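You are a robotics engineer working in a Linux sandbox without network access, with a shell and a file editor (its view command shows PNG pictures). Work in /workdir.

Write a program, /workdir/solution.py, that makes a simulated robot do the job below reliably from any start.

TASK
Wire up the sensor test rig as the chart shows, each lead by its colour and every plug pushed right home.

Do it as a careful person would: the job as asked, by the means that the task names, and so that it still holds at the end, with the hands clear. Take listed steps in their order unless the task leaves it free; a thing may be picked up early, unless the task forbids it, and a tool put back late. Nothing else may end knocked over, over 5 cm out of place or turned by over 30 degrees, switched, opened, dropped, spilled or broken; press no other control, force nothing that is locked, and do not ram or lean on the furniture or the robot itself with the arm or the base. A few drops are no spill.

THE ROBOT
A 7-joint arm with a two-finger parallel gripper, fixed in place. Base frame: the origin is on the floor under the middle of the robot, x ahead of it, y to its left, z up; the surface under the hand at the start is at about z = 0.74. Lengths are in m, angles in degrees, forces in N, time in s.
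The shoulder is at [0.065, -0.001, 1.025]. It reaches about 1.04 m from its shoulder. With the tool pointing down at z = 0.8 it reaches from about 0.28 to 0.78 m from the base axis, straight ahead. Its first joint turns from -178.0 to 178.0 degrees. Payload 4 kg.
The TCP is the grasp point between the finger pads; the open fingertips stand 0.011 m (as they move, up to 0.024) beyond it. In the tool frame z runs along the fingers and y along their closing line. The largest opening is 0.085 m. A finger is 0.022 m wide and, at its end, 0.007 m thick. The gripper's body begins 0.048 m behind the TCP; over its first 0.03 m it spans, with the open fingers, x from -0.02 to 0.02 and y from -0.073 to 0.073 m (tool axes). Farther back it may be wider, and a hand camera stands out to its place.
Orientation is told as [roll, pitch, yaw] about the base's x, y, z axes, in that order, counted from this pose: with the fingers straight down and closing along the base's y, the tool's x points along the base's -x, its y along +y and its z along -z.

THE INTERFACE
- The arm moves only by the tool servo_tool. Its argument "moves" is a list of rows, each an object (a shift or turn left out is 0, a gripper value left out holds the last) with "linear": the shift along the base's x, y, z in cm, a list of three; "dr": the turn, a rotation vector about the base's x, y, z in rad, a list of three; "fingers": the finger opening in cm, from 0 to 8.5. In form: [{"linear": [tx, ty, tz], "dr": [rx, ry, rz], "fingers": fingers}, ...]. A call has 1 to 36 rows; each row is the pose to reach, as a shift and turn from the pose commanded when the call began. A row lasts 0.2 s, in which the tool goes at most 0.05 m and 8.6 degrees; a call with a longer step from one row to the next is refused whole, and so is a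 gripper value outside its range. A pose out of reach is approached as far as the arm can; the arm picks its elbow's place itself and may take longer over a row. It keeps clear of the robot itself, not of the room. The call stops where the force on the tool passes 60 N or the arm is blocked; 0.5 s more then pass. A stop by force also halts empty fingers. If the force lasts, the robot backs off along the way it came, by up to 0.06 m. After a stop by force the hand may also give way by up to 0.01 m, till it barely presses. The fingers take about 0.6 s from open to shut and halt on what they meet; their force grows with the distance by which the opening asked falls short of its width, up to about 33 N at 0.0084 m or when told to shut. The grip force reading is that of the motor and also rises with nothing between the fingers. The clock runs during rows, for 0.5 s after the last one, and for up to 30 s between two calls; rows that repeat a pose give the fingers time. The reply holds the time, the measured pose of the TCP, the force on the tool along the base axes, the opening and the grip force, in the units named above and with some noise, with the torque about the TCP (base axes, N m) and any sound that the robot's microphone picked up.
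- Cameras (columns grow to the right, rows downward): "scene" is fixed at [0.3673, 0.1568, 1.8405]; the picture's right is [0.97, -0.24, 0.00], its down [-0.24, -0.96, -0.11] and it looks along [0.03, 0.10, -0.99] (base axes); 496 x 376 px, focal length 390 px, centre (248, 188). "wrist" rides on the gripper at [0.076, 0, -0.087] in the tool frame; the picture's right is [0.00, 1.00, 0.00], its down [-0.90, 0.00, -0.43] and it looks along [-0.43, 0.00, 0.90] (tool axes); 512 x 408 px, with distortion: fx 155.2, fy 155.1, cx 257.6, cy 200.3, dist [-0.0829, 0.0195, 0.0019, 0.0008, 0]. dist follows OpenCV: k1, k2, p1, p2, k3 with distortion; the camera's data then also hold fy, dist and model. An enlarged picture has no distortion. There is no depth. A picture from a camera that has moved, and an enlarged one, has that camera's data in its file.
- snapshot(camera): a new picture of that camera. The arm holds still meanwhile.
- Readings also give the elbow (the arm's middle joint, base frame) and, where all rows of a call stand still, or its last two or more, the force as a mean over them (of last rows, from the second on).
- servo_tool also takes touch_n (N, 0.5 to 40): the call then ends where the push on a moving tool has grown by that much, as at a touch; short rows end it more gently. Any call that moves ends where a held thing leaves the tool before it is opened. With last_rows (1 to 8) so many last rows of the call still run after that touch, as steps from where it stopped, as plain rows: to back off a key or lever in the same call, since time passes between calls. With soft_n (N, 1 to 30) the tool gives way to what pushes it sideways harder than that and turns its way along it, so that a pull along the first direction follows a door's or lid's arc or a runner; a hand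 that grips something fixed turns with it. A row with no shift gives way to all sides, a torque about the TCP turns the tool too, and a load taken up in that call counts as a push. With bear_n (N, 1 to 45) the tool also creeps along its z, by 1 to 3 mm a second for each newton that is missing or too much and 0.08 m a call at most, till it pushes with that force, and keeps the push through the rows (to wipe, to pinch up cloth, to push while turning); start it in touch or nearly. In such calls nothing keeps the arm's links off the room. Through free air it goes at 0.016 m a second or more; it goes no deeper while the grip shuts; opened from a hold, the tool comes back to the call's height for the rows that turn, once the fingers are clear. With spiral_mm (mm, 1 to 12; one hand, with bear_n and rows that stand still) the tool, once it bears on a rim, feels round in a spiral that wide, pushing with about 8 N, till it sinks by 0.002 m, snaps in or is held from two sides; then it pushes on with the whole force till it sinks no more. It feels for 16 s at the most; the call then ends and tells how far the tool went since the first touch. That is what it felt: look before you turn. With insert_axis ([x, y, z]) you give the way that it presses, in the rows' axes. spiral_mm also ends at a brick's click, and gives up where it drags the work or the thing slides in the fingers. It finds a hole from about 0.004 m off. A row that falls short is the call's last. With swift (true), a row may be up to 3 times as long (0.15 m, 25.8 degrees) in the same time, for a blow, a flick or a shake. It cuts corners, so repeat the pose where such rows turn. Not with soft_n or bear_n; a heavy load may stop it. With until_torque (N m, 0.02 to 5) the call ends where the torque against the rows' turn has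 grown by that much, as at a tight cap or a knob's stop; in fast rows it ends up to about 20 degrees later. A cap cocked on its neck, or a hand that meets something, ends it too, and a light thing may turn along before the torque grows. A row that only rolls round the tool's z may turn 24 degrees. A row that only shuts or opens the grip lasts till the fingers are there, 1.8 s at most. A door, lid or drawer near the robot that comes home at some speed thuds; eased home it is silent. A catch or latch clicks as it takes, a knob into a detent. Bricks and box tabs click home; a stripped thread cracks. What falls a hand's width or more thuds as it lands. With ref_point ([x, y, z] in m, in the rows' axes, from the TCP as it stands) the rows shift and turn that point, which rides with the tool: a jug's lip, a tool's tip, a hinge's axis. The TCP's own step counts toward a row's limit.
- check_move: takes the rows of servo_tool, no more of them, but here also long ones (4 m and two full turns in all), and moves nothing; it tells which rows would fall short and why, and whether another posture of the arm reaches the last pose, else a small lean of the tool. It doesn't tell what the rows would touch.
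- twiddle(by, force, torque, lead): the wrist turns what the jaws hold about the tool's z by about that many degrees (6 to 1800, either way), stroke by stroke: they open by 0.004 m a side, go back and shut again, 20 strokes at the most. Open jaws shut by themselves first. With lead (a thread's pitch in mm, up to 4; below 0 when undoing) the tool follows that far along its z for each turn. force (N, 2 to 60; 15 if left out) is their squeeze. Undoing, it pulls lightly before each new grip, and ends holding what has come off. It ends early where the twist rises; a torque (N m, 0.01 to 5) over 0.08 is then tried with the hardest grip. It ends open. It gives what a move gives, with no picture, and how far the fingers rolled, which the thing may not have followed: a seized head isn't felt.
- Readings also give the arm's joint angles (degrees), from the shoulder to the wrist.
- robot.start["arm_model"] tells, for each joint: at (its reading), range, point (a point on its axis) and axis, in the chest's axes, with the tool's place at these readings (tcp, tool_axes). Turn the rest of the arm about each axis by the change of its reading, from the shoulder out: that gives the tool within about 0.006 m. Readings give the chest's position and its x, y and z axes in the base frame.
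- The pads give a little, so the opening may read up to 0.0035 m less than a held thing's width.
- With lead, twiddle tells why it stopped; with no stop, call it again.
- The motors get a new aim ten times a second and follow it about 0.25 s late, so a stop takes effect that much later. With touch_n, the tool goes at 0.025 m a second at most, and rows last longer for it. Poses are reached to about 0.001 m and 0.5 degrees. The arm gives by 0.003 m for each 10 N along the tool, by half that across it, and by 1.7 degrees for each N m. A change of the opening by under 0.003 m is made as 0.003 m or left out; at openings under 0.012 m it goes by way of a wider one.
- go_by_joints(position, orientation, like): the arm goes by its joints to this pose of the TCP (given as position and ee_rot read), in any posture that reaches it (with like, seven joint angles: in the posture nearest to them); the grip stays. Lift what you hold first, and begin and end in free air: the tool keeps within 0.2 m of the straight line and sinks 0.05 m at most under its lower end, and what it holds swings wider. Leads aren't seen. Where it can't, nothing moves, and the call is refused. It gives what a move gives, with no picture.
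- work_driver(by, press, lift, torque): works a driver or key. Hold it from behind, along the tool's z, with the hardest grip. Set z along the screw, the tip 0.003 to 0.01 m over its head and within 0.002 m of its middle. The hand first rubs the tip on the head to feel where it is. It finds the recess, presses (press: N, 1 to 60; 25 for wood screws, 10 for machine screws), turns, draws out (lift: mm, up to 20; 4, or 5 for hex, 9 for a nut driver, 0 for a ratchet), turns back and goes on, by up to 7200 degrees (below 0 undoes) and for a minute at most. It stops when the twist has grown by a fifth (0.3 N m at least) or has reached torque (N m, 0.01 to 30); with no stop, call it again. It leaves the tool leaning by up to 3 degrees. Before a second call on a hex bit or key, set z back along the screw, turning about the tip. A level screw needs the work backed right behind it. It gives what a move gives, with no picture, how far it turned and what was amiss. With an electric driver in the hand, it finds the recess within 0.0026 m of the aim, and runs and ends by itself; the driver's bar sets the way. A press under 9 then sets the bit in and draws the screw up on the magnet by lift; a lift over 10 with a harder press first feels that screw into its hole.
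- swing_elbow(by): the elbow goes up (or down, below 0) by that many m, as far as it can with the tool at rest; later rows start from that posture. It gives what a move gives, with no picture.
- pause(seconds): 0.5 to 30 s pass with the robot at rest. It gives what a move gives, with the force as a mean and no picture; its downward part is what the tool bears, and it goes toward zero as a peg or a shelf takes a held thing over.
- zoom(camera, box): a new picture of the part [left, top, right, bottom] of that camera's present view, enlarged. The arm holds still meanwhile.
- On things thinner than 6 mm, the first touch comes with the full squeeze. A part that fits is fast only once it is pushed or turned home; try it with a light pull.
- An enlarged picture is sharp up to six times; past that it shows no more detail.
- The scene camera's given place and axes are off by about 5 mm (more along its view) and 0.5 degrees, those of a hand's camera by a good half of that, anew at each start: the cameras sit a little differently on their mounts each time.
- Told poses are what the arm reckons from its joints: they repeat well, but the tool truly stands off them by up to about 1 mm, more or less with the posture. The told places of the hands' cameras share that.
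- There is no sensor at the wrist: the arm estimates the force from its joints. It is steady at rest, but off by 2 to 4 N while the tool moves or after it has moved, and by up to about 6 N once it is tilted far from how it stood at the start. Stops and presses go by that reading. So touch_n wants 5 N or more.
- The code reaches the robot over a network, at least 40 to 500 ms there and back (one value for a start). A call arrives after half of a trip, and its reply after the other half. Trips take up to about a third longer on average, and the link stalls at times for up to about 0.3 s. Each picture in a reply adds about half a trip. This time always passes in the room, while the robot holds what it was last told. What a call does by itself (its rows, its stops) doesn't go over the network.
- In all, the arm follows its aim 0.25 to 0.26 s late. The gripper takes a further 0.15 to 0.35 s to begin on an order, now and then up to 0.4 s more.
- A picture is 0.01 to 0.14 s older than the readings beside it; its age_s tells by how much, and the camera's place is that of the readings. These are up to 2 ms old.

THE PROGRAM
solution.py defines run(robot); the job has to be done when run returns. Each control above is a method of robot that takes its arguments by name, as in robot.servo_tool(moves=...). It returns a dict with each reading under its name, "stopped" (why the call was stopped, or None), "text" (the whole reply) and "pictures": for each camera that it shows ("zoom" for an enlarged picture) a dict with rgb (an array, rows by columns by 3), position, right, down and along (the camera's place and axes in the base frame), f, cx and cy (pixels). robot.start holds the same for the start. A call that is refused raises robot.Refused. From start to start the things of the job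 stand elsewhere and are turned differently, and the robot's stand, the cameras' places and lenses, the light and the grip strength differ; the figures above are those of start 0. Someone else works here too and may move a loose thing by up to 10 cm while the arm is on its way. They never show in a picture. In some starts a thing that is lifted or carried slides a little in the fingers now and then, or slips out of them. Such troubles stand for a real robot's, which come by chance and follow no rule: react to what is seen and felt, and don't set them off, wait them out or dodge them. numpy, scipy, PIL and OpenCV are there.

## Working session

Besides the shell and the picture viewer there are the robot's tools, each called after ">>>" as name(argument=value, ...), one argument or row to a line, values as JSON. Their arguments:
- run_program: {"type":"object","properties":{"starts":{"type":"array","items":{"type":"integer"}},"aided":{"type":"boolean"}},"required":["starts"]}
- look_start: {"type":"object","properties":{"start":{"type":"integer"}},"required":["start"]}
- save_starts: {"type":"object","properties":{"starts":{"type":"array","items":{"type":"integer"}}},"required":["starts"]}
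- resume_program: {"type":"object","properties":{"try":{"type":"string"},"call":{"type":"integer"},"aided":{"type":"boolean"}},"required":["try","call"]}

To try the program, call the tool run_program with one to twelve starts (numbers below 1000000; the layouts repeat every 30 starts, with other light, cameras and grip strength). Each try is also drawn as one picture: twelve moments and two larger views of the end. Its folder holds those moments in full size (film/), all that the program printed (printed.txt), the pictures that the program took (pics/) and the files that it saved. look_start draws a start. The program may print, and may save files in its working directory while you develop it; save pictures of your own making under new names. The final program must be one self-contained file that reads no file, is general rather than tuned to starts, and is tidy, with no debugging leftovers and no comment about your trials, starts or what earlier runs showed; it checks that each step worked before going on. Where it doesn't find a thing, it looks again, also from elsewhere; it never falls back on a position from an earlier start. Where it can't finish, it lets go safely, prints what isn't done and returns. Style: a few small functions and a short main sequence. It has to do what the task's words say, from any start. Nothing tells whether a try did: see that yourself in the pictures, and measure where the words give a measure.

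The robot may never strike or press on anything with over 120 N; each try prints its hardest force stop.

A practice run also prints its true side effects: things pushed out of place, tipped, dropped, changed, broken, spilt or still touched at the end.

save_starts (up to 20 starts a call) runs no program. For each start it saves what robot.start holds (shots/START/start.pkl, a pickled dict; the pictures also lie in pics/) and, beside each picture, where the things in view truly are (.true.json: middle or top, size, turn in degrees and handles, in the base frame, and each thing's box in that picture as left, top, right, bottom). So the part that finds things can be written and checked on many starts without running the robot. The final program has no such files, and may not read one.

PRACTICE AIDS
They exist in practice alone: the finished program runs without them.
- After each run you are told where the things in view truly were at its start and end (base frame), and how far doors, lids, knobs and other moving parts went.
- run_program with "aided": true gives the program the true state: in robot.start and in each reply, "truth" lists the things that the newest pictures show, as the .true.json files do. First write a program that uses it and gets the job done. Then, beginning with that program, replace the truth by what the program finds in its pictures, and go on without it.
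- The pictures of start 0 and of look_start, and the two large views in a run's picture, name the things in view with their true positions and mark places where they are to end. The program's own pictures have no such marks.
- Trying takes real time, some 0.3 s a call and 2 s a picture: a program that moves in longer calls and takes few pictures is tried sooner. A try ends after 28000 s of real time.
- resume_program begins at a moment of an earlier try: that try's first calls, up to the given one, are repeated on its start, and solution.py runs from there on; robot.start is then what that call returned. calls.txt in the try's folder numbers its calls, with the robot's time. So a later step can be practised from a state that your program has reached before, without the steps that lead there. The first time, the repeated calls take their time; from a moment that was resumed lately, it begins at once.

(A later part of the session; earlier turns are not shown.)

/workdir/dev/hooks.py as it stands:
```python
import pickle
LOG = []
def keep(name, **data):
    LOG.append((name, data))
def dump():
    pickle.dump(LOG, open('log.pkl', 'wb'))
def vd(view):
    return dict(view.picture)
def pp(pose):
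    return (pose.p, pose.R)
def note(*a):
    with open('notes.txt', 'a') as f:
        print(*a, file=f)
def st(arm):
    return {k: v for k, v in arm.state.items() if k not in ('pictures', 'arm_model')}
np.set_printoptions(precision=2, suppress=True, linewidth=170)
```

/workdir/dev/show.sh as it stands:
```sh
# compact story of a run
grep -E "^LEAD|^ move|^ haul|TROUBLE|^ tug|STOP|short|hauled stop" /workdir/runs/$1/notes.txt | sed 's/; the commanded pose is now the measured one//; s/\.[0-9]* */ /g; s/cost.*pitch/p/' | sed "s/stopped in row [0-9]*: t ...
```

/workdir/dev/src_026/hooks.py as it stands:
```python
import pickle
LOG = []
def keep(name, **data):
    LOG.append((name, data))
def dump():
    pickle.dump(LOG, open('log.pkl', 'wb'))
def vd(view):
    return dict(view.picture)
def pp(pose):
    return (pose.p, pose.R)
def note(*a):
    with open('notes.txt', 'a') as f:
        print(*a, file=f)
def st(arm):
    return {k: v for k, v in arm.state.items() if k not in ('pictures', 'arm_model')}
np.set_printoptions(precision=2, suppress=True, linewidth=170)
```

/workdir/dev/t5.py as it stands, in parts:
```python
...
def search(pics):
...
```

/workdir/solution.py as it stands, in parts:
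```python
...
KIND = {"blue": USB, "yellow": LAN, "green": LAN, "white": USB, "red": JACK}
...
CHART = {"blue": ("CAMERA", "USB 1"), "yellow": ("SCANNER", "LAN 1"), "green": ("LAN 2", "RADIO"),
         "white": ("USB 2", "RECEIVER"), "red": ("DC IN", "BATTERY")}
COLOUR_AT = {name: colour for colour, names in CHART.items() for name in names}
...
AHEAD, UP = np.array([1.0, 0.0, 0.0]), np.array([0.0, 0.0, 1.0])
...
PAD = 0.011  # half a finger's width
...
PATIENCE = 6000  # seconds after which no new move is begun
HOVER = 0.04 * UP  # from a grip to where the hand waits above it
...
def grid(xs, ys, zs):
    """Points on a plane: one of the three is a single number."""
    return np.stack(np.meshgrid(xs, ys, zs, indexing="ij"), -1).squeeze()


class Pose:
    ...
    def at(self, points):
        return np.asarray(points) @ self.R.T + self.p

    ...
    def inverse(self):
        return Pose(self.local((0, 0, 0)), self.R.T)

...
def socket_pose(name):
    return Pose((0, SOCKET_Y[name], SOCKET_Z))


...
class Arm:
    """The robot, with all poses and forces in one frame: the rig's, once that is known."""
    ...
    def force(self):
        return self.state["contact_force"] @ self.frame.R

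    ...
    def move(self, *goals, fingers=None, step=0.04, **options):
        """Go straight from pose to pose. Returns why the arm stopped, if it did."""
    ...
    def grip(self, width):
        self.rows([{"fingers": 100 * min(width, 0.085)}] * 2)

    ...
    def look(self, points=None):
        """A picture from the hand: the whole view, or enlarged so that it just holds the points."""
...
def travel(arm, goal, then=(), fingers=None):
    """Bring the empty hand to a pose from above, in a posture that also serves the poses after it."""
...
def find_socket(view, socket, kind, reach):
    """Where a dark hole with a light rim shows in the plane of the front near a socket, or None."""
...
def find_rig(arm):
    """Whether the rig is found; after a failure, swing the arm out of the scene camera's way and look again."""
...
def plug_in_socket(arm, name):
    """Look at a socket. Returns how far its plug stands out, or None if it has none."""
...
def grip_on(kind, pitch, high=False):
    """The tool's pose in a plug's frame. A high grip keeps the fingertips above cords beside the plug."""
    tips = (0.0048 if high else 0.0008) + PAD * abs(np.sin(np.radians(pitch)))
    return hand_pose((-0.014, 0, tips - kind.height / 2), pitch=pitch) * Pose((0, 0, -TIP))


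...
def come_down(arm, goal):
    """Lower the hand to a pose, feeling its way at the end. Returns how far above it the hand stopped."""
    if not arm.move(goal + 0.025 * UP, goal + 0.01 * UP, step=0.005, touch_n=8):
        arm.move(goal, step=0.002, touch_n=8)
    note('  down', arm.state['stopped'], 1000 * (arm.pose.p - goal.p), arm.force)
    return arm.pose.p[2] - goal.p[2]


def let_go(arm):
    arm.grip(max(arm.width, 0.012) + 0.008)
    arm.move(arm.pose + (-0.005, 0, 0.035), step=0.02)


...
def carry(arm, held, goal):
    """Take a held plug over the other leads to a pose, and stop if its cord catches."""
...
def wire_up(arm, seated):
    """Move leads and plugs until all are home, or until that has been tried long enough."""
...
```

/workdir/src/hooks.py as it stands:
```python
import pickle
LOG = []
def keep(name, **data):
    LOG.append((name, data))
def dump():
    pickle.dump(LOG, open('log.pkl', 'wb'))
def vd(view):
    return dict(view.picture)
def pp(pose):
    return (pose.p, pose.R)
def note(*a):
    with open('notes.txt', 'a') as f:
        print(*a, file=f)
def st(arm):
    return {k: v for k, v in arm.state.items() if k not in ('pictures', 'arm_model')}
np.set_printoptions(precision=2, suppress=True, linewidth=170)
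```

View /tmp/a.png

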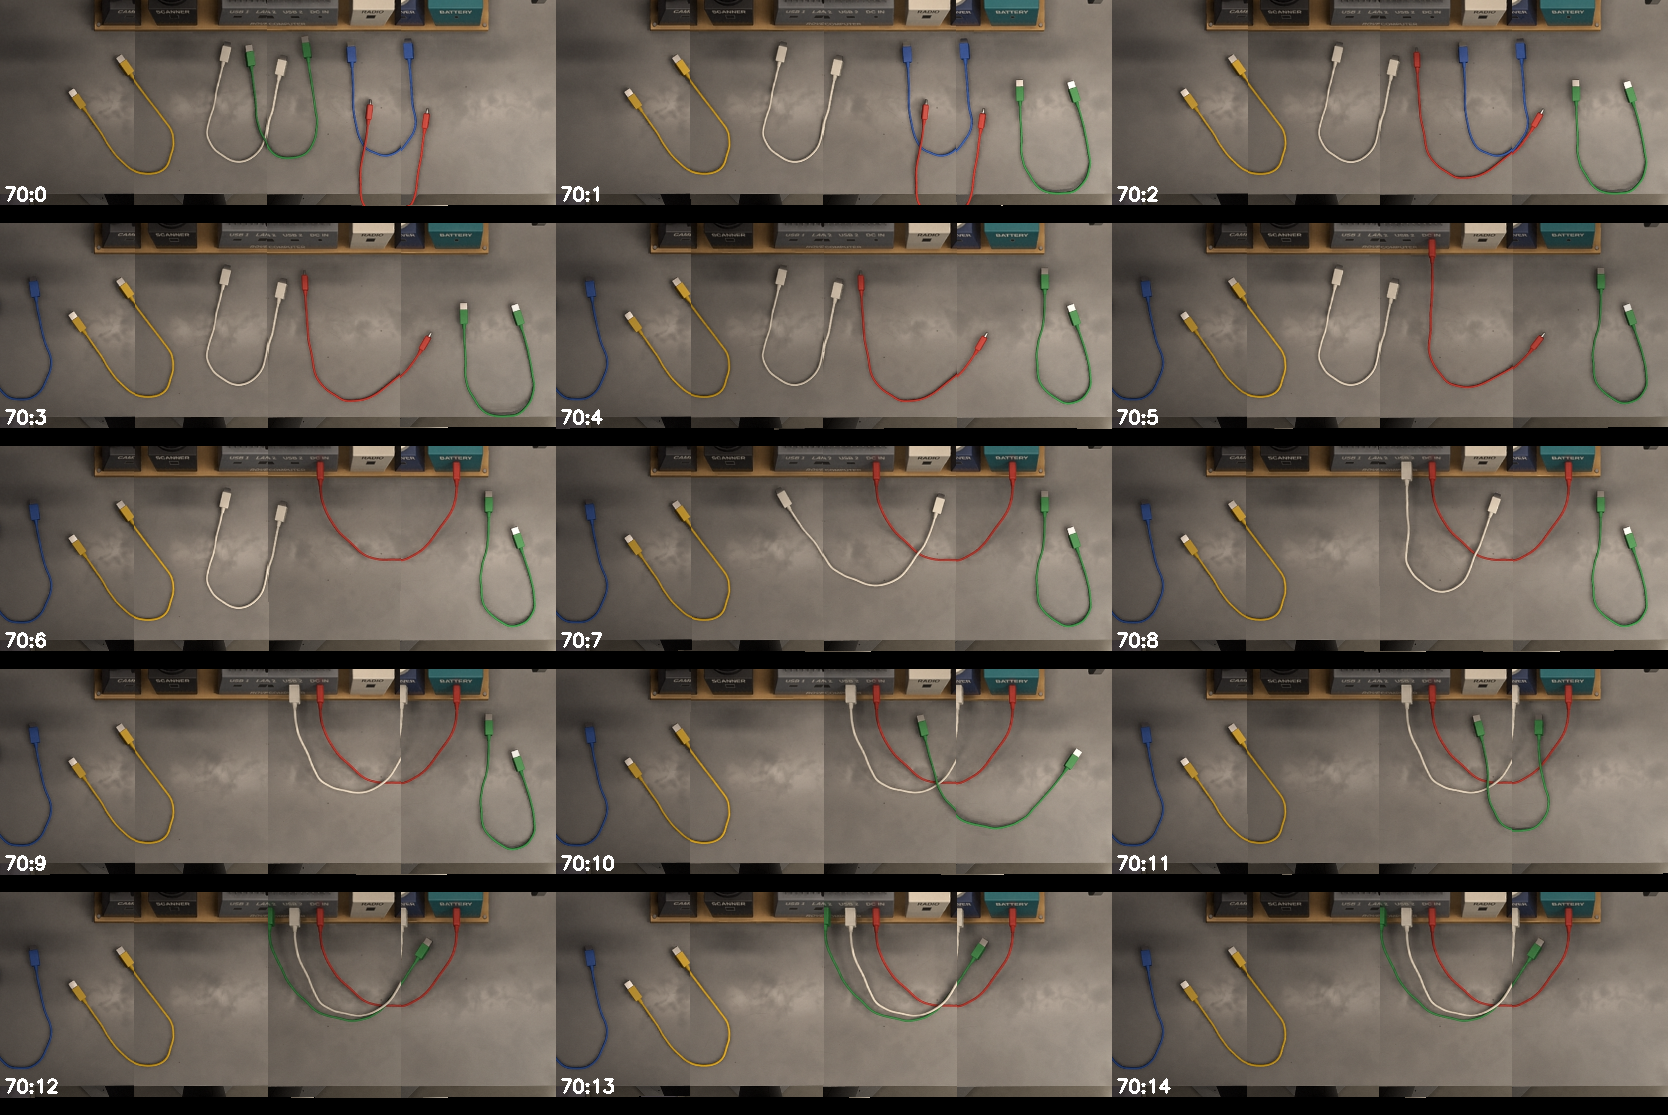

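```bash
cd /workdir; ls runs/033_start25 | head -20; python - <<'EOF'
import glob,re,numpy as np
rows=[];fin=[]
for d in sorted(glob.glob('/workdir/runs/02[3-6]_*')+glob.glob('/workdir/runs/033_*')):
    try: T=open(d+'/notes.txt').read().split('\n')
    except: continue
    pushes=[];first={};last={}
    for l in T:
        if l.startswith(' move'): pushes=[]
        if l.startswith('  push'):
            m=re.search(r'(None|snap\S*|\w+) (-?[\d.]+) \[',l); pushes.append((m.group(1),float(m.group(2))))
        m=re.match(r'  seat (.*?) (-?[\d.]+) \[\s*(\S+)\s+(\S+)',l)
        if m:
            n,fit,x=m.group(1),float(m.group(2)),float(m.group(3))
            if pushes:
                snap=any('snap' in p[0] for p in pushes); rows.append((d[14:],n,snap,pushes,fit,x)); first[n]=(x,snap); pushes=[]
            last[n]=x
    med=np.median(list(last.values())) if last else 0
    for n in first: fin.append((d[14:],n,first[n][1],first[n][0],last[n],med))
print(len(rows),'insertions; without snap:')
for r in rows:
    if not r[2]: print(r)
print('two or more pushes with snap:',sum(len(r[3])>1 and r[2] for r in rows))
print('moved later:')
for f in fin:
    if f[4]-f[3]<-0.65 or f[4]-f[5]<-0.9: print(f)
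dd=np.array([f[4]-f[3] for f in fin if f[2]]); print(np.percentile(dd,[1,5,25,50,75,95,99]))
dd=np.array([f[4]-f[5] for f in fin if f[2]]); print(np.percentile(dd,[1,5,25,50,75,95,99]))
EOF
```

```text
calls.txt
film
film.png
log.pkl
notes.txt
pics
printed.txt
solution.py
551 insertions; without snap:
('023_start11', 'LAN 1', False, [('None', -5.1), ('None', -4.6), ('None', -4.5), ('None', -4.1)], 0.8, -6.66)
('023_start11', 'RADIO', False, [('None', -0.6), ('None', -0.5)], 0.79, 0.15)
('024_start16', 'RECEIVER', False, [('None', -7.2), ('None', -4.8), ('None', -3.7), ('None', 3.1)], 0.49, 0.06)
('025_start13', 'RECEIVER', False, [('None', -5.8), ('None', -4.6), ('None', -3.3), ('None', -3.3)], 0.47, 0.33)
('025_start13', 'RECEIVER', False, [('None', -3.1), ('None', -2.2), ('None', -2.2)], 0.77, -4.55)
('025_start17', 'RECEIVER', False, [('None', -2.8), ('None', 0.1)], 0.9, 0.04)
('025_start18', 'RECEIVER', False, [('None', -3.4), ('None', -0.8)], 0.88, -0.35)
('025_start19', 'DC IN', False, [('None', -2.9), ('None', -2.1), ('None', -1.9)], 0.81, -3.3)
('025_start19', 'DC IN', False, [('None', -3.1), ('None', -2.7), ('None', -1.8)], 0.81, -3.06)
('025_start19', 'BATTERY', False, [('None', -6.6), ('None', -7.0), ('None', -6.8), ('None', -7.2), ('None', -6.7), ('None', -0.5)], 0.45, -8.52)
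('025_start19', 'USB 2', False, [('None', -2.4), ('None', -2.0), ('None', 0.1)], 0.87, -2.56)
('025_start19', 'USB 2', False, [('None', -2.4), ('None', -1.5), ('None', -0.7)], 0.85, -3.12)
('025_start19', 'RECEIVER', False, [('None', -5.2), ('None', -4.6), ('None', 0.6)], 0.9, -5.13)
('025_start19', 'RECEIVER', False, [('None', -5.2), ('None', -4.8), ('None', 0.8)], 0.86, -4.92)
('025_start19', 'USB 2', False, [('None', -3.3), ('None', -2.0), ('None', -1.3)], 0.85, -2.77)
('025_start19', 'USB 2', False, [('None', -2.7), ('None', -1.9), ('None', -1.1)], 0.85, -2.63)
('025_start19', 'RADIO', False, [('None', -4.9), ('None', -3.8), ('None', -2.5)], 0.65, -4.44)
('025_start19', 'RADIO', False, [('None', -4.2), ('None', -3.8), ('None', -2.7)], 0.65, -4.17)
('025_start19', 'RECEIVER', False, [('None', -4.8), ('None', -4.2), ('None', -2.1)], 0.86, -4.84)
('025_start19', 'RECEIVER', False, [('None', -5.1), ('None', -4.4), ('None', 0.6)], 0.89, -5.17)
('025_start19', 'USB 2', False, [('None', -3.1), ('None', -0.4)], 0.79, -3.22)
('025_start19', 'USB 2', False, [('None', -3.2), ('None', 0.0)], 0.82, -3.26)
('025_start19', 'USB 2', False, [('None', -2.0), ('None', -1.6), ('None', -0.5)], 0.86, -2.29)
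('025_start19', 'USB 2', False, [('None', -1.8), ('None', -1.3), ('None', -0.3)], 0.86, -2.77)
('025_start19', 'USB 2', False, [('None', -2.8), ('None', -2.2), ('None', -1.4)], 0.86, -2.7)
('025_start19', 'USB 2', False, [('None', -1.8), ('None', -0.4)], 0.83, -2.85)
('025_start19', 'RECEIVER', False, [('None', -5.8), ('None', -4.4), ('None', 0.4)], 0.87, -4.66)
('025_start19', 'RECEIVER', False, [('None', -3.6), ('None', -3.0), ('None', -1.5)], 0.88, -5.25)
('025_start19', 'USB 2', False, [('None', -2.1), ('None', -1.5), ('None', -0.1)], 0.86, -2.76)
('025_start19', 'USB 2', False, [('None', -2.7), ('None', -1.7), ('None', -1.1)], 0.86, -2.52)
('025_start19', 'USB 2', False, [('None', -3.1), ('None', -2.3), ('None', -1.7)], 0.86, -2.97)
('025_start19', 'USB 2', False, [('None', -2.9), ('None', -1.7), ('None', -1.3)], 0.85, -2.9)
('025_start19', 'RECEIVER', False, [('None', -4.4), ('None', -3.7), ('None', -2.4)], 0.88, -4.7)
('025_start19', 'RECEIVER', False, [('None', -5.1), ('None', -3.8), ('None', 0.8)], 0.89, -5.45)
('025_start19', 'USB 2', False, [('None', -2.2), ('None', -1.2), ('None', -0.5)], 0.85, -2.84)
('025_start19', 'USB 2', False, [('None', -3.5), ('None', -2.3), ('None', -1.4)], 0.84, -2.38)
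('025_start19', 'RECEIVER', False, [('None', -2.5), ('None', -1.6), ('None', -0.8)], 0.87, -4.73)
('025_start19', 'RECEIVER', False, [('None', -5.3), ('None', -5.0), ('None', -1.0)], 0.88, -4.83)
('025_start19', 'USB 2', False, [('None', -11.0), ('None', -11.2), ('None', -10.6), ('None', -10.9), ('None', -10.5), ('None', -11.8)], 0.85, -2.65)
('025_start19', 'USB 2', False, [('None', -2.6), ('None', -2.1), ('None', -1.5)], 0.85, -2.7)
('025_start19', 'USB 2', False, [('None', -3.3), ('None', -2.2), ('None', -1.0)], 0.86, -2.65)
('025_start19', 'RECEIVER', False, [('None', -4.7), ('None', -3.9), ('None', -2.0)], 0.88, -4.98)
('025_start19', 'RECEIVER', False, [('None', -6.2), ('None', -5.4), ('None', -1.8), ('None', 0.3)], 0.85, -4.92)
('025_start19', 'USB 2', False, [('None', -11.1), ('None', -11.2), ('None', -10.8), ('None', -11.0), ('None', -9.9), ('None', -11.3)], 0.85, -2.54)
('025_start19', 'USB 2', False, [('None', -3.0), ('None', -1.2), ('None', 3.2)], 0.84, -2.68)
('025_start19', 'USB 2', False, [('None', -2.7), ('None', -1.3), ('None', -0.9)], 0.84, -2.79)
('025_start19', 'RECEIVER', False, [('None', -5.9), ('None', -5.6), ('None', -5.1), ('None', -5.4), ('None', -2.6)], 0.84, -4.8)
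('025_start19', 'RECEIVER', False, [('None', -4.3), ('None', -4.1), ('None', -2.6)], 0.89, -4.93)
('025_start19', 'USB 2', False, [('None', -2.6), ('None', -1.9), ('None', -1.3)], 0.86, -2.5)
('025_start19', 'USB 2', False, [('None', -2.2), ('None', -1.0), ('None', -0.5)], 0.85, -2.46)
('025_start19', 'RECEIVER', False, [('None', -4.7), ('None', -4.1), ('None', -1.7)], 0.84, -5.05)
('025_start19', 'RECEIVER', False, [('None', -5.8), ('None', -5.2), ('None', -3.8), ('None', 0.2)], 0.86, -4.83)
('025_start19', 'USB 2', False, [('None', -12.1), ('None', -12.0), ('None', -8.6), ('None', -8.7), ('None', -8.0), ('None', -7.9)], 0.86, -2.82)
('025_start19', 'USB 2', False, [('None', -2.8), ('None', -2.1), ('None', -1.2)], 0.85, -2.52)
('025_start19', 'USB 2', False, [('None', -2.4), ('None', -0.0)], 0.85, -2.84)
('025_start19', 'RECEIVER', False, [('None', -4.5), ('None', -3.5), ('None', -2.1)], 0.87, -4.77)
('025_start19', 'RECEIVER', False, [('None', -4.6), ('None', -3.9), ('None', -1.8)], 0.86, -5.16)
('025_start19', 'USB 2', False, [('None', -11.0), ('None', -11.3), ('None', -10.7), ('None', -11.2), ('None', -11.1), ('None', -12.0)], 0.86, -2.98)
('025_start19', 'USB 2', False, [('None', -2.9), ('None', -1.1), ('None', -0.3)], 0.84, -2.77)
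('025_start19', 'USB 2', False, [('None', -2.6), ('None', -2.2), ('None', -1.2)], 0.85, -2.64)
('025_start19', 'RECEIVER', False, [('None', -5.3), ('None', -4.9), ('None', 0.4)], 0.88, -5.01)
('025_start19', 'RECEIVER', False, [('None', -4.5), ('None', -3.4), ('None', -1.7)], 0.84, -5.3)
('025_start19', 'USB 2', False, [('None', -2.1), ('None', -1.6), ('None', -0.7)], 0.84, -2.63)
('025_start19', 'USB 2', False, [('None', -2.3), ('None', -1.5), ('None', -1.0)], 0.85, -2.32)
('025_start19', 'RECEIVER', False, [('None', -4.6), ('None', -3.5), ('None', -1.5)], 0.83, -4.75)
('025_start19', 'RECEIVER', False, [('None', -4.9), ('None', -3.9), ('None', -2.0)], 0.83, -5.25)
('025_start19', 'USB 2', False, [('None', -9.9), ('None', -9.5), ('None', -9.5), ('None', -10.8), ('None', -10.7), ('None', -12.3)], 0.83, -2.57)
('025_start19', 'USB 2', False, [('None', -1.9), ('None', -0.6)], 0.83, -2.89)
('025_start19', 'USB 2', False, [('None', -1.8), ('None', -0.5)], 0.81, -3.1)
('025_start19', 'RECEIVER', False, [('None', -5.8), ('None', -4.9), ('None', 0.4)], 0.87, -5.09)
('025_start19', 'RECEIVER', False, [('None', -4.7), ('None', -4.3), ('None', -3.0)], 0.86, -5.32)
('025_start19', 'USB 2', False, [('None', -3.5), ('None', 3.6)], 0.78, -4.17)
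('025_start19', 'USB 2', False, [('None', -2.7), ('pop', 3.8)], 0.39, -8.53)
('025_start19', 'RECEIVER', False, [('None', -5.4), ('None', -4.5), ('None', 0.8)], 0.88, -5.06)
('025_start19', 'RECEIVER', False, [('None', -5.2), ('None', -4.7), ('None', 0.7)], 0.88, -5.22)
('025_start19', 'BATTERY', False, [('None', -11.8), ('None', -11.8), ('None', -11.7), ('None', -12.9), ('None', -2.7)], 0.0, -0.99)
('025_start19', 'RECEIVER', False, [('None', -6.0), ('None', -5.6), ('None', 0.6)], 0.83, -5.07)
('025_start19', 'RECEIVER', False, [('None', -5.0), ('None', -4.4), ('None', 0.7)], 0.88, -5.03)
('025_start32', 'USB 2', False, [('None', 0.1), ('None', 0.2)], 0.86, -0.04)
('025_start34', 'RECEIVER', False, [('None', -5.0), ('None', -4.3), ('None', -3.9)], 0.8, -5.81)
('025_start35', 'RECEIVER', False, [('None', -5.9), ('None', -4.8), ('None', -4.0), ('None', 3.3)], 0.42, 0.28)
('026_start38', 'RECEIVER', False, [('None', -2.7), ('None', -0.7)], 0.88, -1.08)
('026_start39', 'RADIO', False, [('None', -6.7), ('None', -6.7), ('None', -6.5), ('None', -6.6), ('None', -6.1), ('None', -4.9)], 0.72, -5.61)
('026_start43', 'RECEIVER', False, [('None', -3.3), ('None', -2.3), ('None', -2.3)], 0.82, -4.62)
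('026_start43', 'USB 2', False, [('None', -1.0), ('None', -0.7)], 0.84, -0.6)
('033_start21', 'RECEIVER', False, [('None', -3.1), ('None', -0.6)], 0.91, -0.14)
('033_start25', 'USB 1', False, [('None', -5.1), ('None', -4.8), ('None', -3.4), ('None', -3.0)], 0.03, -7.63)
('033_start27', 'DC IN', False, [('None', -5.2), ('None', -5.3), ('None', -3.2), ('None', -1.9)], 0.08, -1.23)
('033_start29', 'RECEIVER', False, [('None', -3.4), ('None', -2.6), ('None', -1.9)], 0.79, -4.76)
('033_start29', 'RECEIVER', False, [('None', 4.6), ('None', 4.5)], 0.41, 0.42)
two or more pushes with snap: 47
moved later:
('023_start12', 'LAN 1', True, 1.24, 0.14, np.float64(0.43000000000000005))
('023_start12', 'USB 1', True, 1.75, 0.6, np.float64(0.43000000000000005))
('023_start12', 'USB 2', True, 0.26, -0.42, np.float64(0.43000000000000005))
('023_start15', 'RADIO', True, 0.71, -0.77, np.float64(0.78))
('023_start8', 'LAN 1', True, 1.03, 0.25, np.float64(0.46499999999999997))
('023_start9', 'BATTERY', True, 0.22, -0.53, np.float64(0.775))
('023_start9', 'LAN 1', True, 1.0, 0.29, np.float64(0.775))
('024_start15', 'RADIO', True, 0.89, -0.89, np.float64(0.54))
('024_start15', 'USB 2', True, 1.04, 0.26, np.float64(0.54))
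('025_start0', 'RECEIVER', True, 0.75, -0.27, np.float64(0.46499999999999997))
('025_start1', 'RECEIVER', True, 0.37, -1.34, np.float64(-0.07))
('025_start1', 'DC IN', True, 0.91, -0.04, np.float64(-0.07))
('025_start1', 'CAMERA', True, 0.55, -0.52, np.float64(-0.07))
('025_start17', 'LAN 2', True, 1.13, 0.44, np.float64(0.31))
('025_start18', 'BATTERY', True, 0.94, 0.04, np.float64(-0.1))
('025_start19', 'USB 2', False, -8.53, -8.66, np.float64(-0.99))
('025_start19', 'RECEIVER', False, -5.03, -5.03, np.float64(-0.99))
('025_start34', 'RECEIVER', True, -0.79, -0.85, np.float64(0.12000000000000001))
('026_start38', 'RECEIVER', False, -1.08, -1.29, np.float64(0.63))
('026_start42', 'SCANNER', True, 0.22, -0.74, np.float64(-0.14))
('026_start42', 'RECEIVER', True, 0.56, -0.19, np.float64(-0.14))
('026_start43', 'USB 2', False, -0.6, -0.89, np.float64(0.305))
('033_start20', 'LAN 2', True, 0.41, -0.29, np.float64(-0.08))
('033_start20', 'RADIO', True, 0.31, -0.35, np.float64(-0.08))
('033_start20', 'RECEIVER', True, 0.09, -0.61, np.float64(-0.08))
('033_start20', 'USB 1', True, 0.83, -0.08, np.float64(-0.08))
('033_start21', 'RECEIVER', False, -0.14, -0.69, np.float64(0.5349999999999999))
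('033_start21', 'CAMERA', True, 0.94, 0.28, np.float64(0.5349999999999999))
('033_start22', 'RADIO', True, 0.72, -0.04, np.float64(0.5))
('033_start25', 'RADIO', True, 0.9, 0.03, np.float64(0.445))
('033_start25', 'LAN 2', True, 0.79, -0.35, np.float64(0.445))
('033_start25', 'RECEIVER', True, 0.54, -0.23, np.float64(0.445))
('033_start25', 'USB 2', True, 0.97, -0.33, np.float64(0.445))
('033_start26', 'SCANNER', True, -0.06, -0.19, np.float64(0.79))
('033_start28', 'USB 2', True, 0.99, -0.16, np.float64(0.485))
('033_start28', 'RECEIVER', True, 0.79, -0.57, np.float64(0.485))
('033_start28', 'LAN 1', True, 0.89, -0.46, np.float64(0.485))
('033_start28', 'CAMERA', True, 1.8, 1.02, np.float64(0.485))
('033_start29', 'SCANNER', True, 0.05, -1.34, np.float64(0.49))
('033_start70', 'BATTERY', True, -0.09, -0.53, np.float64(0.41000000000000003))
[-1.3556 -0.758  -0.32   -0.08    0.12    0.428   0.798 ]
[-1.1754 -0.691  -0.26    0.01    0.26    0.729   1.054 ]
```

```bash
cd /workdir; g(){ echo "== $1 $2"; grep -E "^ move|push|seat|inhand|grip " runs/$1/notes.txt | sed 's/stopped in row [0-9]*: the force on the tool changed.*got/TOUCH/' | grep -A5 -E -- "-> $2" | cut -c1-130; }; g 023_start11 RADIO; g 025_start17 RECEIVER; g 025_start18 RECEIVER; g 025_start32 "USB 2"; g 026_start38 RECEIVER; g 026_start43 "USB 2"; g 025_start34 RECEIVER;  head -c 1500 runs/033_start21/calls.txt; grep -c . runs/033_start21/calls.txt; grep -ciE "snap\b|pop|heard" runs/033_start21/calls.txt
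```

```text
== 023_start11 RADIO
 move green [-49.15 -75.12] -5 -> RADIO cost -9.8 pitch 15 t 417.0
  grip 0.014 [-0.07 -0.07 -0.7 ]
  inhand 0.78 [ 1.73  0.   -1.21] 1.4 hole [ 0.    0.   -0.48]
  push TOUCH snap 0.3 [-3.82  0.28  0.  ]
  seat RADIO 0.8 [ 0.48 -0.34  0.  ]
 move red [ -21.31 -320.75] -30 -> [ -45. -130.] cost -1.3 pitch 25 t 496.6
== 025_start17 RECEIVER
 move white [ -73.48 -239.38] 15 -> RECEIVER cost -9.9 pitch 15 t 981.3
  grip 0.0159 [ 1.2 -0.3 -0.1]
  inhand 0.43 [-0.   -0.    0.71] -0.0 hole [0.   0.   0.24]
  push TOUCH None -2.8 [-4.  -0.6  0.7]
  push TOUCH None 0.1 [-5.  -0.1  1.2]
  seat RECEIVER 0.9 [0.04 0.11 0.  ]
== 025_start18 RECEIVER
 move white [ -77.48 -111.38] 15 -> RECEIVER cost -9.8 pitch 15 t 1176.4
  grip 0.016 [-1.48  0.07  0.1 ]
  inhand 0.49 [-0.    0.    0.56] -0.0 hole [ 0.   -0.36 -0.24]
  push TOUCH None -3.4 [-3.68 -0.71  0.8 ]
  push TOUCH None -0.8 [ 1.34 -2.47 -0.2 ]
  seat RECEIVER 0.88 [-0.35 -0.45  0.  ]
== 025_start32 USB 2
 move white [-24.88  97.  ] 30 -> USB 2 cost -9.8 pitch 15 t 850.7
  grip 0.016 [-1.77  0.21  0.9 ]
  inhand 0.45 [ 0.   0.  -0.2] -0.0 hole [ 0.   -0.24 -0.24]
  push TOUCH snap 1.0 [-4.6   0.21 -0.2 ]
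  seat USB 2 0.84 [ 0.34 -0.04  0.  ]
 move white [ -68.21 -182.43] -10 -> [ -45. -240.] cost -0.3 pitch 0 t 1076.4
== 026_start38 RECEIVER
 move white [ -99.31 -234.08] 25 -> RECEIVER cost -9.9 pitch 15 t 662.3
  grip 0.0161 [1.98 0.57 2.2 ]
  inhand 0.46 [0.   0.   1.01] 0.0 hole [0.   0.36 0.  ]
  push TOUCH None -2.7 [-1.27 -2.26  0.8 ]
  push TOUCH None -0.7 [-2.97 -0.99  0.9 ]
  seat RECEIVER 0.88 [-1.08  0.51  0.  ]
== 026_start43 USB 2
 move white [ -96.21 -178.43] -10 -> USB 2 cost -9.8 pitch 15 t 1005.3
  grip 0.0161 [-0.42  0.    0.  ]
  inhand 0.49 [ 0.   -0.    0.88] 0.0 hole [0.   0.12 0.  ]
  push TOUCH None -1.0 [ 1.84  0.71 -1.  ]
  push TOUCH None -0.7 [-1.91  2.05  0.9 ]
  seat USB 2 0.84 [-0.6  -0.27  0.  ]
== 025_start34 RECEIVER
 move white [ -47. -123.] 0 -> RECEIVER cost -9.8 pitch 15 t 827.5
  grip 0.016 [ 1.13  0.57 -1.1 ]
  inhand 0.43 [-0.   -0.    0.67] -0.0 hole [ 0.    0.   -0.48]
  push TOUCH None -5.0 [-0.85  0.28  1.1 ]
  push TOUCH None -4.3 [-2.4   0.85  2.3 ]
  push None None -3.9 [-30.4    5.24  12.2 ]
1 0.1 s snapshot
2 3.5 s servo_tool
3 21.1 s go_by_joints
4 22.5 s servo_tool
5 22.6 s snapshot
6 24.9 s servo_tool
7 24.9 s zoom
8 26.0 s servo_tool
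9 28.4 s servo_tool
10 28.4 s zoom
11 29.5 s servo_tool
12 30.7 s servo_tool
13 46.7 s go_by_joints
14 49.5 s servo_tool
15 49.6 s zoom
16 50.8 s servo_tool
17 52.4 s servo_tool
18 52.5 s zoom
19 53.3 s servo_tool
20 55.3 s servo_tool
21 72.6 s go_by_joints
22 74.0 s servo_tool
23 74.1 s zoom
24 74.9 s servo_tool
25 77.3 s servo_tool
26 77.3 s zoom
27 78.9 s servo_tool
28 79.9 s servo_tool
29 80.0 s zoom
30 80.8 s servo_tool
31 83.0 s servo_tool
32 83.1 s zoom
33 84.0 s servo_tool
34 86.0 s servo_tool
35 86.0 s zoom
36 87.8 s servo_tool
37 89.9 s servo_tool
38 104.5 s go_by_joints
39 107.5 s servo_tool
40 107.6 s zoom
41 111.0 s servo_tool
42 129.1 s go_by_joints
43 130.8 s servo_tool
44 130.9 s zoom
45 133.3 s servo_tool
46 133.4 s zoom
47 135.5 s servo_tool
48 135.6 s zoom
49 141.1 s servo_tool
50 141.2 s zoom
51 143.5 s servo_tool
52 145.1 s servo_tool
53 146.4 s servo_tool
54 158.2 s servo_tool
55 159.8 s servo_tool
56 161.4 s servo_tool
57 162.8 s servo_tool
58 163.8 s servo_tool
59 165.1 s servo_tool
60 166.9 s servo_tool
61 182.3 s go_by_joints
62 185.2 s servo_tool
63 185.3 s zoom
64 188.8 s servo_tool
65 206.8 s go_by_joints
66 208.6 s servo_tool
67 208.7 s zoom
68 210.9 s servo_tool
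69 211.0 s zoom
70 213.1 s servo_tool
71 213.2 s zoom
72 219.2 s servo_tool
73 221.3 s servo_tool
74 222.8 s servo_tool
75 224.2 s servo_t548
0
```

```bash
cd /workdir; cat > dev/exp_push.py <<'EOF'

def nudge(arm, d, **o):
    return arm.rows([{"linear": list(100 * arm.frame.R @ np.array(d))}], **o)
def line(arm, held, tag, zero):
    p = (arm.pose * held)
    note('   ', tag, 1000 * (p.p - zero), round(p.pitch, 1), round(p.yaw, 1), arm.force, np.array(arm.state['wrist_torque']) @ arm.frame.R, arm.state.get('heard') or '', (arm.state['stopped'] or '')[:30])
def profile(arm, held, tag, relief, zero):
    base = arm.force
    for k in range(20):
        f = arm.force - base
        nudge(arm, (0.001, relief * f[1], relief * f[2])); line(arm, held, f'{tag}{k}', zero)
        if 'snap' in str(arm.state.get('heard')) or arm.force[0] < -42: break
    note('  RESULT', tag, 'snap' in str(arm.state.get('heard')))
def pull(arm, held, before, zero):
    for k in range(22):
        nudge(arm, (-0.001, 0, 0)); line(arm, held, f'pull{k}', zero)
        if (arm.pose * held).p[0] < -0.007: break
    arm.move(before + -0.006 * AHEAD, step=0.003); arm.move(before + -0.006 * AHEAD)
    view = arm.look((arm.pose * held).at(grid([-0.04, 0.03], [-0.015, 0.015], 0))); keep('after', pic=vd(view))
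    arm.move(before, step=0.003)
def from_behind(arm, name, pitch=5):
    kind, socket = KIND[COLOUR_AT[name]], socket_pose(name)
    hand = socket * Pose((-kind.length - 0.0075 - PAD + 0.014 - 0.002, 0, 0)) * grip_on(kind, pitch)
    travel(arm, hand + HOVER, then=[hand], fingers=0.0125); come_down(arm, hand); arm.grip(0.0075)
    note('  behind', arm.width)
    keep('after', pic=vd(arm.look(socket.at(grid([-0.06, 0.01], [-0.015, 0.015], 0)))))
    held = hand.inverse() * (socket + -0.0095 * AHEAD); got = False
    for k in range(22):
        nudge(arm, (0.001, 0, 0)); line(arm, held, f'D{k}', socket.p)
        got |= 'snap' in str(arm.state.get('heard'))
        if got or arm.force[0] < -42: break
    note('  RESULT D', got)
    arm.move(hand, step=0.004); arm.move(hand); let_go(arm)
def plug_in(arm, held, name):
    colour, socket = COLOUR_AT[name], socket_pose(name)
    kind = KIND[colour]
    carry(arm, held, socket + -(kind.nose + 0.012) * AHEAD)
    view = arm.look((arm.pose * held).at(grid([-0.04, 0.03], [-0.015, 0.015], 0))); keep('after', pic=vd(view))
    hole = find_socket(view, socket, kind, 0.003); zero = socket.p if hole is None else hole
    before = Pose(zero - (kind.nose + 0.001) * AHEAD) * held.inverse()
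    arm.move(before, step=0.005)
    note('TEST', name, np.array(arm.state['joint angles']))
    order = [('A', 0), ('B', 0.00012)]
    for tag, relief in (order if name in [n[0] for n in CHART.values()] else order[::-1]):
        profile(arm, held, tag, relief, zero); pull(arm, held, before, zero)
    arm.move(arm.pose + 0.012 * AHEAD, step=0.001, touch_n=10); line(arm, held, 'pre', zero)
    let_go(arm); plug_in_socket(arm, name)
    from_behind(arm, name)
def make_sure(arm, name):
    gap = plug_in_socket(arm, name); return gap is not None
_in_turn = in_turn
def run(robot):
    global in_turn, PATIENCE
    arm, seated = Arm(robot), set(); PATIENCE = 750
    second = ["blue", "green", "red"][int(robot.start["position"][0] * 1e4) % 3]
    in_turn = lambda loose, current: [c for c in ("white", second) if c in loose][:1]
    try:
        find_rig(arm); wire_up(arm, seated)
    finally:
        dump()
EOF
cat src/[a-z]_*.py src/hooks.py dev/exp_push.py > solution.py; python -c "compile(open('solution.py').read(),'s','exec')"; cp -r src dev/src_033
```

```text
(no output)
```

>>> run_program(
  starts=[21,38,17,18,29,43,34,20],
  aided=true,
)

```text
start 21: the program ran to its end; ended at 821 s after 520 calls; force stops 0; side effects: none; picture: runs/034_start21/film.png
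truly, at the start (base frame, m): blue lead middle [0.276, -0.319, 0.744]; blue plug middle [0.374, -0.242, 0.744], turned -75.0 degrees; blue plug middle [0.398, -0.342, 0.744], turned -77.0 degrees; yellow lead middle [0.29, -0.025, 0.744]; yellow plug middle [0.396, 0.043, 0.746], turned -81.0 degrees; yellow plug middle [0.411, -0.06, 0.746], turned -81.0 degrees; green lead middle [0.345, -0.279, 0.743]; green plug middle [0.454, -0.214, 0.746], turned -84.0 degrees; green plug middle [0.465, -0.318, 0.746], turned -84.0 degrees; white lead middle [0.389, -0.096, 0.743]; white plug middle [0.499, -0.038, 0.744], turned -87.0 degrees; white plug middle [0.504, -0.142, 0.744], turned -88.0 degrees; red lead middle [0.403, -0.641, 0.743]; red plug middle [0.474, -0.539, 0.745], turned -59.0 degrees; red plug middle [0.527, -0.628, 0.745], turned -59.0 degrees
truly, at the end (base frame, m): blue lead middle [0.357, -0.14, 0.744]; blue plug middle [0.473, -0.072, 0.746], turned -67.0 degrees; blue plug middle [0.455, -0.148, 0.745], turned -69.0 degrees; yellow lead middle [0.402, -0.072, 0.758]; yellow plug middle [0.398, 0.054, 0.747], turned -40.0 degrees; yellow plug middle [0.505, -0.172, 0.747], turned 37.0 degrees; green lead middle [0.345, -0.27, 0.743]; green plug middle [0.454, -0.214, 0.746], turned -85.0 degrees; green plug middle [0.466, -0.318, 0.746], turned -85.0 degrees; white lead middle [0.404, -0.235, 0.753]; white plug middle [0.521, -0.265, 0.782], turned -90.0 degrees; white plug middle [0.444, -0.346, 0.746], turned -139.0 degrees; red lead middle [0.403, -0.641, 0.743]; red plug middle [0.474, -0.539, 0.745], turned -59.0 degrees; red plug middle [0.527, -0.628, 0.745], turned -59.0 degrees; wiring chart middle [0.806, -0.263, 0.873], turned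 -76.0 degrees

start 38: the program ran to its end; ended at 800 s after 349 calls; force stops 0; side effects: none; picture: runs/034_start38/film.png
truly, at the start (base frame, m): blue lead middle [0.421, 0.171, 0.745]; blue plug middle [0.428, 0.301, 0.744], turned -24.0 degrees; blue plug middle [0.524, 0.236, 0.745], turned -26.0 degrees; yellow lead middle [0.225, 0.289, 0.743]; yellow plug middle [0.195, 0.411, 0.746], turned -11.0 degrees; yellow plug middle [0.297, 0.392, 0.746], turned -10.0 degrees; green lead middle [0.356, 0.215, 0.743]; green plug middle [0.407, 0.33, 0.746], turned -46.0 degrees; green plug middle [0.477, 0.252, 0.746], turned -48.0 degrees; white lead middle [0.3, 0.36, 0.743]; white plug middle [0.327, 0.481, 0.744], turned -38.0 degrees; white plug middle [0.41, 0.418, 0.744], turned -38.0 degrees; red lead middle [0.524, 0.13, 0.743]; red plug middle [0.607, 0.222, 0.745], turned -67.0 degrees; red plug middle [0.649, 0.127, 0.745], turned -66.0 degrees
truly, at the end (base frame, m): blue lead middle [0.42, 0.172, 0.745]; blue plug middle [0.433, 0.298, 0.744], turned -27.0 degrees; blue plug middle [0.523, 0.238, 0.745], turned -32.0 degrees; yellow lead middle [0.326, 0.341, 0.745]; yellow plug middle [0.197, 0.415, 0.746], turned 33.0 degrees; yellow plug middle [0.384, 0.474, 0.746], turned 4.0 degrees; green lead middle [0.356, 0.215, 0.743]; green plug middle [0.407, 0.331, 0.746], turned -45.0 degrees; green plug middle [0.477, 0.252, 0.746], turned -49.0 degrees; white lead middle [0.418, 0.187, 0.748]; white plug middle [0.432, 0.331, 0.744], turned -19.0 degrees; white plug middle [0.558, 0.19, 0.745], turned -68.0 degrees; red lead middle [0.523, 0.132, 0.743]; red plug middle [0.607, 0.222, 0.745], turned -70.0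 degrees; red plug middle [0.649, 0.127, 0.745], turned -66.0 degrees; wiring chart middle [0.721, 0.49, 0.873], turned -45.0 degrees

start 17: the program ran to its end; ended at 923 s after 610 calls; force stops 0; side effects: none; picture: runs/034_start17/film.png
truly, at the start (base frame, m): blue lead middle [0.312, -0.275, 0.744]; blue plug middle [0.431, -0.237, 0.744], turned -97.0 degrees; blue plug middle [0.418, -0.34, 0.744], turned -97.0 degrees; yellow lead middle [0.29, 0.006, 0.743]; yellow plug middle [0.368, 0.105, 0.746], turned -62.0 degrees; yellow plug middle [0.416, 0.013, 0.746], turned -62.0 degrees; green lead middle [0.384, -0.133, 0.743]; green plug middle [0.505, -0.096, 0.746], turned -97.0 degrees; green plug middle [0.49, -0.2, 0.746], turned -94.0 degrees; white lead middle [0.324, -0.129, 0.744]; white plug middle [0.417, -0.054, 0.744], turned -79.0 degrees; white plug middle [0.451, -0.153, 0.744], turned -78.0 degrees; red lead middle [0.361, -0.334, 0.743]; red plug middle [0.486, -0.325, 0.745], turned -110.0 degrees; red plug middle [0.45, -0.422, 0.745], turned -110.0 degrees
truly, at the end (base frame, m): blue lead middle [0.312, -0.275, 0.744]; blue plug middle [0.431, -0.237, 0.744], turned -97.0 degrees; blue plug middle [0.418, -0.34, 0.744], turned -97.0 degrees; yellow lead middle [0.29, 0.006, 0.743]; yellow plug middle [0.368, 0.105, 0.746], turned -62.0 degrees; yellow plug middle [0.416, 0.013, 0.746], turned -62.0 degrees; green lead middle [0.41, -0.203, 0.762]; green plug middle [0.52, -0.125, 0.782], turned -89.0 degrees; green plug middle [0.52, -0.285, 0.782], turned -90.0 degrees; white lead middle [0.414, -0.263, 0.764]; white plug middle [0.521, -0.165, 0.782], turned -90.0 degrees; white plug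 middle [0.517, -0.362, 0.78], turned -91.0 degrees; red lead middle [0.361, -0.334, 0.743]; red plug middle [0.486, -0.325, 0.745], turned -110.0 degrees; red plug middle [0.45, -0.422, 0.745], turned -110.0 degrees; wiring chart middle [0.781, -0.103, 0.873], turned -85.0 degrees

start 18: the program ran to its end; ended at 758 s after 498 calls; force stops 0; side effects: none; picture: runs/034_start18/film.png
truly, at the start (base frame, m): blue lead middle [0.488, 0.044, 0.744]; blue plug middle [0.531, 0.16, 0.745], turned -44.0 degrees; blue plug middle [0.605, 0.087, 0.744], turned -46.0 degrees; yellow lead middle [0.348, 0.277, 0.743]; yellow plug middle [0.352, 0.403, 0.746], turned -26.0 degrees; yellow plug middle [0.445, 0.357, 0.746], turned -26.0 degrees; green lead middle [0.484, 0.152, 0.743]; green plug middle [0.54, 0.266, 0.746], turned -51.0 degrees; green plug middle [0.606, 0.185, 0.746], turned -50.0 degrees; white lead middle [0.457, 0.177, 0.744]; white plug middle [0.481, 0.299, 0.744], turned -38.0 degrees; white plug middle [0.566, 0.238, 0.744], turned -37.0 degrees; red lead middle [0.594, -0.082, 0.742]; red plug middle [0.688, 0.0, 0.745], turned -74.0 degrees; red plug middle [0.717, -0.1, 0.745], turned -74.0 degrees
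truly, at the end (base frame, m): blue lead middle [0.488, 0.044, 0.743]; blue plug middle [0.531, 0.16, 0.745], turned -44.0 degrees; blue plug middle [0.605, 0.088, 0.744], turned -46.0 degrees; yellow lead middle [0.348, 0.277, 0.743]; yellow plug middle [0.352, 0.403, 0.746], turned -26.0 degrees; yellow plug middle [0.445, 0.357, 0.746], turned -26.0 degrees; green lead middle [0.484, 0.152, 0.743]; green plug middle [0.54, 0.266, 0.746], turned -51.0 degrees; green plug middle [0.606, 0.185, 0.746], turned -50.0 degrees; white lead middle [0.563, 0.114, 0.748]; white plug middle [0.613, 0.238, 0.745], turned -47.0 degrees; white plug middle [0.693, 0.123, 0.744], turned -59.0 degrees; red lead middle [0.594, -0.082, 0.742]; red plug middle [0.688, 0.0, 0.745], turned -74.0 degrees; red plug middle [0.717, -0.1, 0.745], turned -74.0 degrees; wiring chart middle [0.753, 0.427, 0.873], turned -49.0 degrees

start 29: the program ran to its end; ended at 845 s after 342 calls; force stops 0; side effects: none; picture: runs/034_start29/film.png
truly, at the start (base frame, m): blue lead middle [0.462, 0.146, 0.743]; blue plug middle [0.517, 0.258, 0.744], turned -51.0 degrees; blue plug middle [0.582, 0.177, 0.744], turned -51.0 degrees; yellow lead middle [0.183, 0.319, 0.744]; yellow plug middle [0.183, 0.447, 0.746], turned -23.0 degrees; yellow plug middle [0.277, 0.401, 0.746], turned -24.0 degrees; green lead middle [0.33, 0.292, 0.746]; green plug middle [0.377, 0.407, 0.746], turned -46.0 degrees; green plug middle [0.448, 0.332, 0.746], turned -47.0 degrees; white lead middle [0.23, 0.249, 0.743]; white plug middle [0.304, 0.35, 0.745], turned -56.0 degrees; white plug middle [0.353, 0.259, 0.744], turned -63.0 degrees; red lead middle [0.472, 0.014, 0.743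]; red plug middle [0.464, 0.138, 0.746], turned -21.0 degrees; red plug middle [0.561, 0.101, 0.745], turned -21.0 degrees
truly, at the end (base frame, m): blue lead middle [0.462, 0.146, 0.742]; blue plug middle [0.517, 0.257, 0.745], turned -52.0 degrees; blue plug middle [0.582, 0.177, 0.744], turned -51.0 degrees; yellow lead middle [0.387, 0.411, 0.783]; yellow plug middle [0.226, 0.46, 0.746], turned -104.0 degrees; yellow plug middle [0.398, 0.274, 0.748], turned -36.0 degrees; green lead middle [0.537, 0.162, 0.755]; green plug middle [0.482, 0.243, 0.75], turned 10.0 degrees; green plug middle [0.491, 0.272, 0.748], turned 43.0 degrees; white lead middle [0.479, 0.148, 0.755]; white plug middle [0.455, 0.291, 0.744], turned -16.0 degrees; white plug middle [0.622, 0.179, 0.782], turned -45.0 degrees; red lead middle [0.472, 0.014, 0.743]; red plug middle [0.464, 0.138, 0.746], turned -20.0 degrees; red plug middle [0.558, 0.103, 0.745], turned -19.0 degrees; red log book middle [0.986, 0.258, 0.749], turned -53.0 degrees

start 43: the program ran to its end; ended at 860 s after 490 calls; force stops 0; side effects: none; picture: runs/034_start43/film.png
truly, at the start (base frame, m): blue lead middle [0.464, -0.001, 0.744]; blue plug middle [0.466, 0.121, 0.745], turned -28.0 degrees; blue plug middle [0.561, 0.08, 0.744], turned -26.0 degrees; yellow lead middle [0.234, 0.354, 0.743]; yellow plug middle [0.329, 0.437, 0.746], turned -73.0 degrees; yellow plug middle [0.359, 0.338, 0.746], turned -73.0 degrees; green lead middle [0.438, 0.095, 0.743]; green plug middle [0.486, 0.208, 0.746], turned -50.0 degrees; green plug middle [0.557, 0.14, 0.746], turned -43.0 degrees; white lead middle [0.464, 0.144, 0.743]; white plug middle [0.467, 0.27, 0.744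], turned -31.0 degrees; white plug middle [0.561, 0.219, 0.744], turned -23.0 degrees; red lead middle [0.593, -0.017, 0.743]; red plug middle [0.65, 0.094, 0.745], turned -52.0 degrees; red plug middle [0.714, 0.012, 0.745], turned -52.0 degrees
truly, at the end (base frame, m): blue lead middle [0.452, 0.118, 0.747]; blue plug middle [0.516, 0.179, 0.745], turned 147.0 degrees; blue plug middle [0.56, 0.086, 0.746], turned 53.0 degrees; yellow lead middle [0.234, 0.354, 0.743]; yellow plug middle [0.329, 0.437, 0.746], turned -73.0 degrees; yellow plug middle [0.359, 0.338, 0.746], turned -73.0 degrees; green lead middle [0.438, 0.095, 0.743]; green plug middle [0.486, 0.208, 0.746], turned -50.0 degrees; green plug middle [0.557, 0.139, 0.747], turned -43.0 degrees; white lead middle [0.601, -0.018, 0.745]; white plug middle [0.598, 0.095, 0.744], turned -36.0 degrees; white plug middle [0.715, 0.062, 0.744], turned -34.0 degrees; red lead middle [0.593, -0.017, 0.743]; red plug middle [0.65, 0.094, 0.745], turned -53.0 degrees; red plug middle [0.714, 0.012, 0.745], turned -52.0 degrees; red log book middle [1.092, 0.152, 0.749], turned -53.0 degrees

start 34: the program ran to its end; ended at 897 s after 505 calls; force stops 0; side effects: none; picture: runs/034_start34/film.png
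truly, at the start (base frame, m): blue lead middle [0.606, 0.066, 0.744]; blue plug middle [0.597, 0.189, 0.744], turned -20.0 degrees; blue plug middle [0.694, 0.153, 0.744], turned -20.0 degrees; yellow lead middle [0.321, 0.426, 0.743]; yellow plug middle [0.384, 0.523, 0.746], turned -48.0 degrees; yellow plug middle [0.453, 0.446, 0.746], turned -48.0 degrees; green lead middle [0.473, 0.192, 0.743]; green plug middle [0.514, 0.311, 0.746], turned -43.0 degrees; green plug middle [0.59, 0.24, 0.746], turned -43.0 degrees; white lead middle [0.317, 0.317, 0.743]; white plug middle [0.412, 0.398, 0.744], turned -74.0 degrees; white plug middle [0.44, 0.298, 0.744], turned -74.0 degrees; red lead middle [0.606, -0.035, 0.742]; red plug middle [0.607, 0.09, 0.745], turned -25.0 degrees; red plug middle [0.701, 0.045, 0.745], turned -26.0 degrees
truly, at the end (base frame, m): blue lead middle [0.605, 0.065, 0.744]; blue plug middle [0.596, 0.188, 0.744], turned -21.0 degrees; blue plug middle [0.694, 0.153, 0.744], turned -20.0 degrees; yellow lead middle [0.321, 0.426, 0.743]; yellow plug middle [0.384, 0.523, 0.746], turned -48.0 degrees; yellow plug middle [0.453, 0.446, 0.746], turned -50.0 degrees; green lead middle [0.473, 0.192, 0.743]; green plug middle [0.514, 0.311, 0.746], turned -43.0 degrees; green plug middle [0.59, 0.24, 0.746], turned -43.0 degrees; white lead middle [0.606, 0.182, 0.757]; white plug middle [0.627, 0.322, 0.782], turned -44.0 degrees; white plug middle [0.753, 0.172, 0.746], turned -63.0 degrees; red lead middle [0.606, -0.035, 0.742]; red plug middle [0.607, 0.09, 0.745], turned -25.0 degrees; red plug middle [0.701, 0.045, 0.745], turned -26.0 degrees; wiring chart middle [0.832, 0.492, 0.873], turned -31.0 degrees

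start 20: the program ran to its end; ended at 861 s after 651 calls; force stops 0; side effects: none; picture: runs/034_start20/film.png
truly, at the start (base frame, m): blue lead middle [0.515, 0.06, 0.744]; blue plug middle [0.536, 0.183, 0.744], turned -34.0 degrees; blue plug middle [0.621, 0.124, 0.744], turned -34.0 degrees; yellow lead middle [0.252, 0.264, 0.743]; yellow plug middle [0.32, 0.37, 0.746], turned -57.0 degrees; yellow plug middle [0.376, 0.282, 0.746], turned -58.0 degrees; green lead middle [0.479, 0.12, 0.743]; green plug middle [0.524, 0.239, 0.746], turned -45.0 degrees; green plug middle [0.597, 0.165, 0.746], turned -45.0 degrees; white lead middle [0.387, 0.239, 0.743]; white plug middle [0.416, 0.36, 0.744], turned -38.0 degrees; white plug middle [0.498, 0.297, 0.744], turned -38.0 degrees; red lead middle [0.611, -0.08, 0.743]; red plug middle [0.701, 0.006, 0.745], turned -71.0 degrees; red plug middle [0.735, -0.092, 0.745], turned -71.0 degrees
truly, at the end (base frame, m): blue lead middle [0.515, 0.06, 0.744]; blue plug middle [0.536, 0.183, 0.744], turned -34.0 degrees; blue plug middle [0.621, 0.124, 0.744], turned -34.0 degrees; yellow lead middle [0.266, 0.28, 0.743]; yellow plug middle [0.32, 0.37, 0.746], turned -57.0 degrees; yellow plug middle [0.375, 0.348, 0.746], turned -38.0 degrees; green lead middle [0.479, 0.12, 0.743]; green plug middle [0.524, 0.239, 0.746], turned -45.0 degrees; green plug middle [0.597, 0.165, 0.746], turned -45.0 degrees; white lead middle [0.658, 0.008, 0.752]; white plug middle [0.644, 0.103, 0.744], turned -33.0 degrees; white plug middle [0.763, 0.108, 0.781], turned -45.0 degrees; red lead middle [0.612, -0.08, 0.743]; red plug middle [0.702, 0.007, 0.745], turned -71.0 degrees; red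 plug middle [0.735, -0.092, 0.745], turned -71.0 degrees; wiring chart middle [0.808, 0.458, 0.873], turned -48.0 degrees
```

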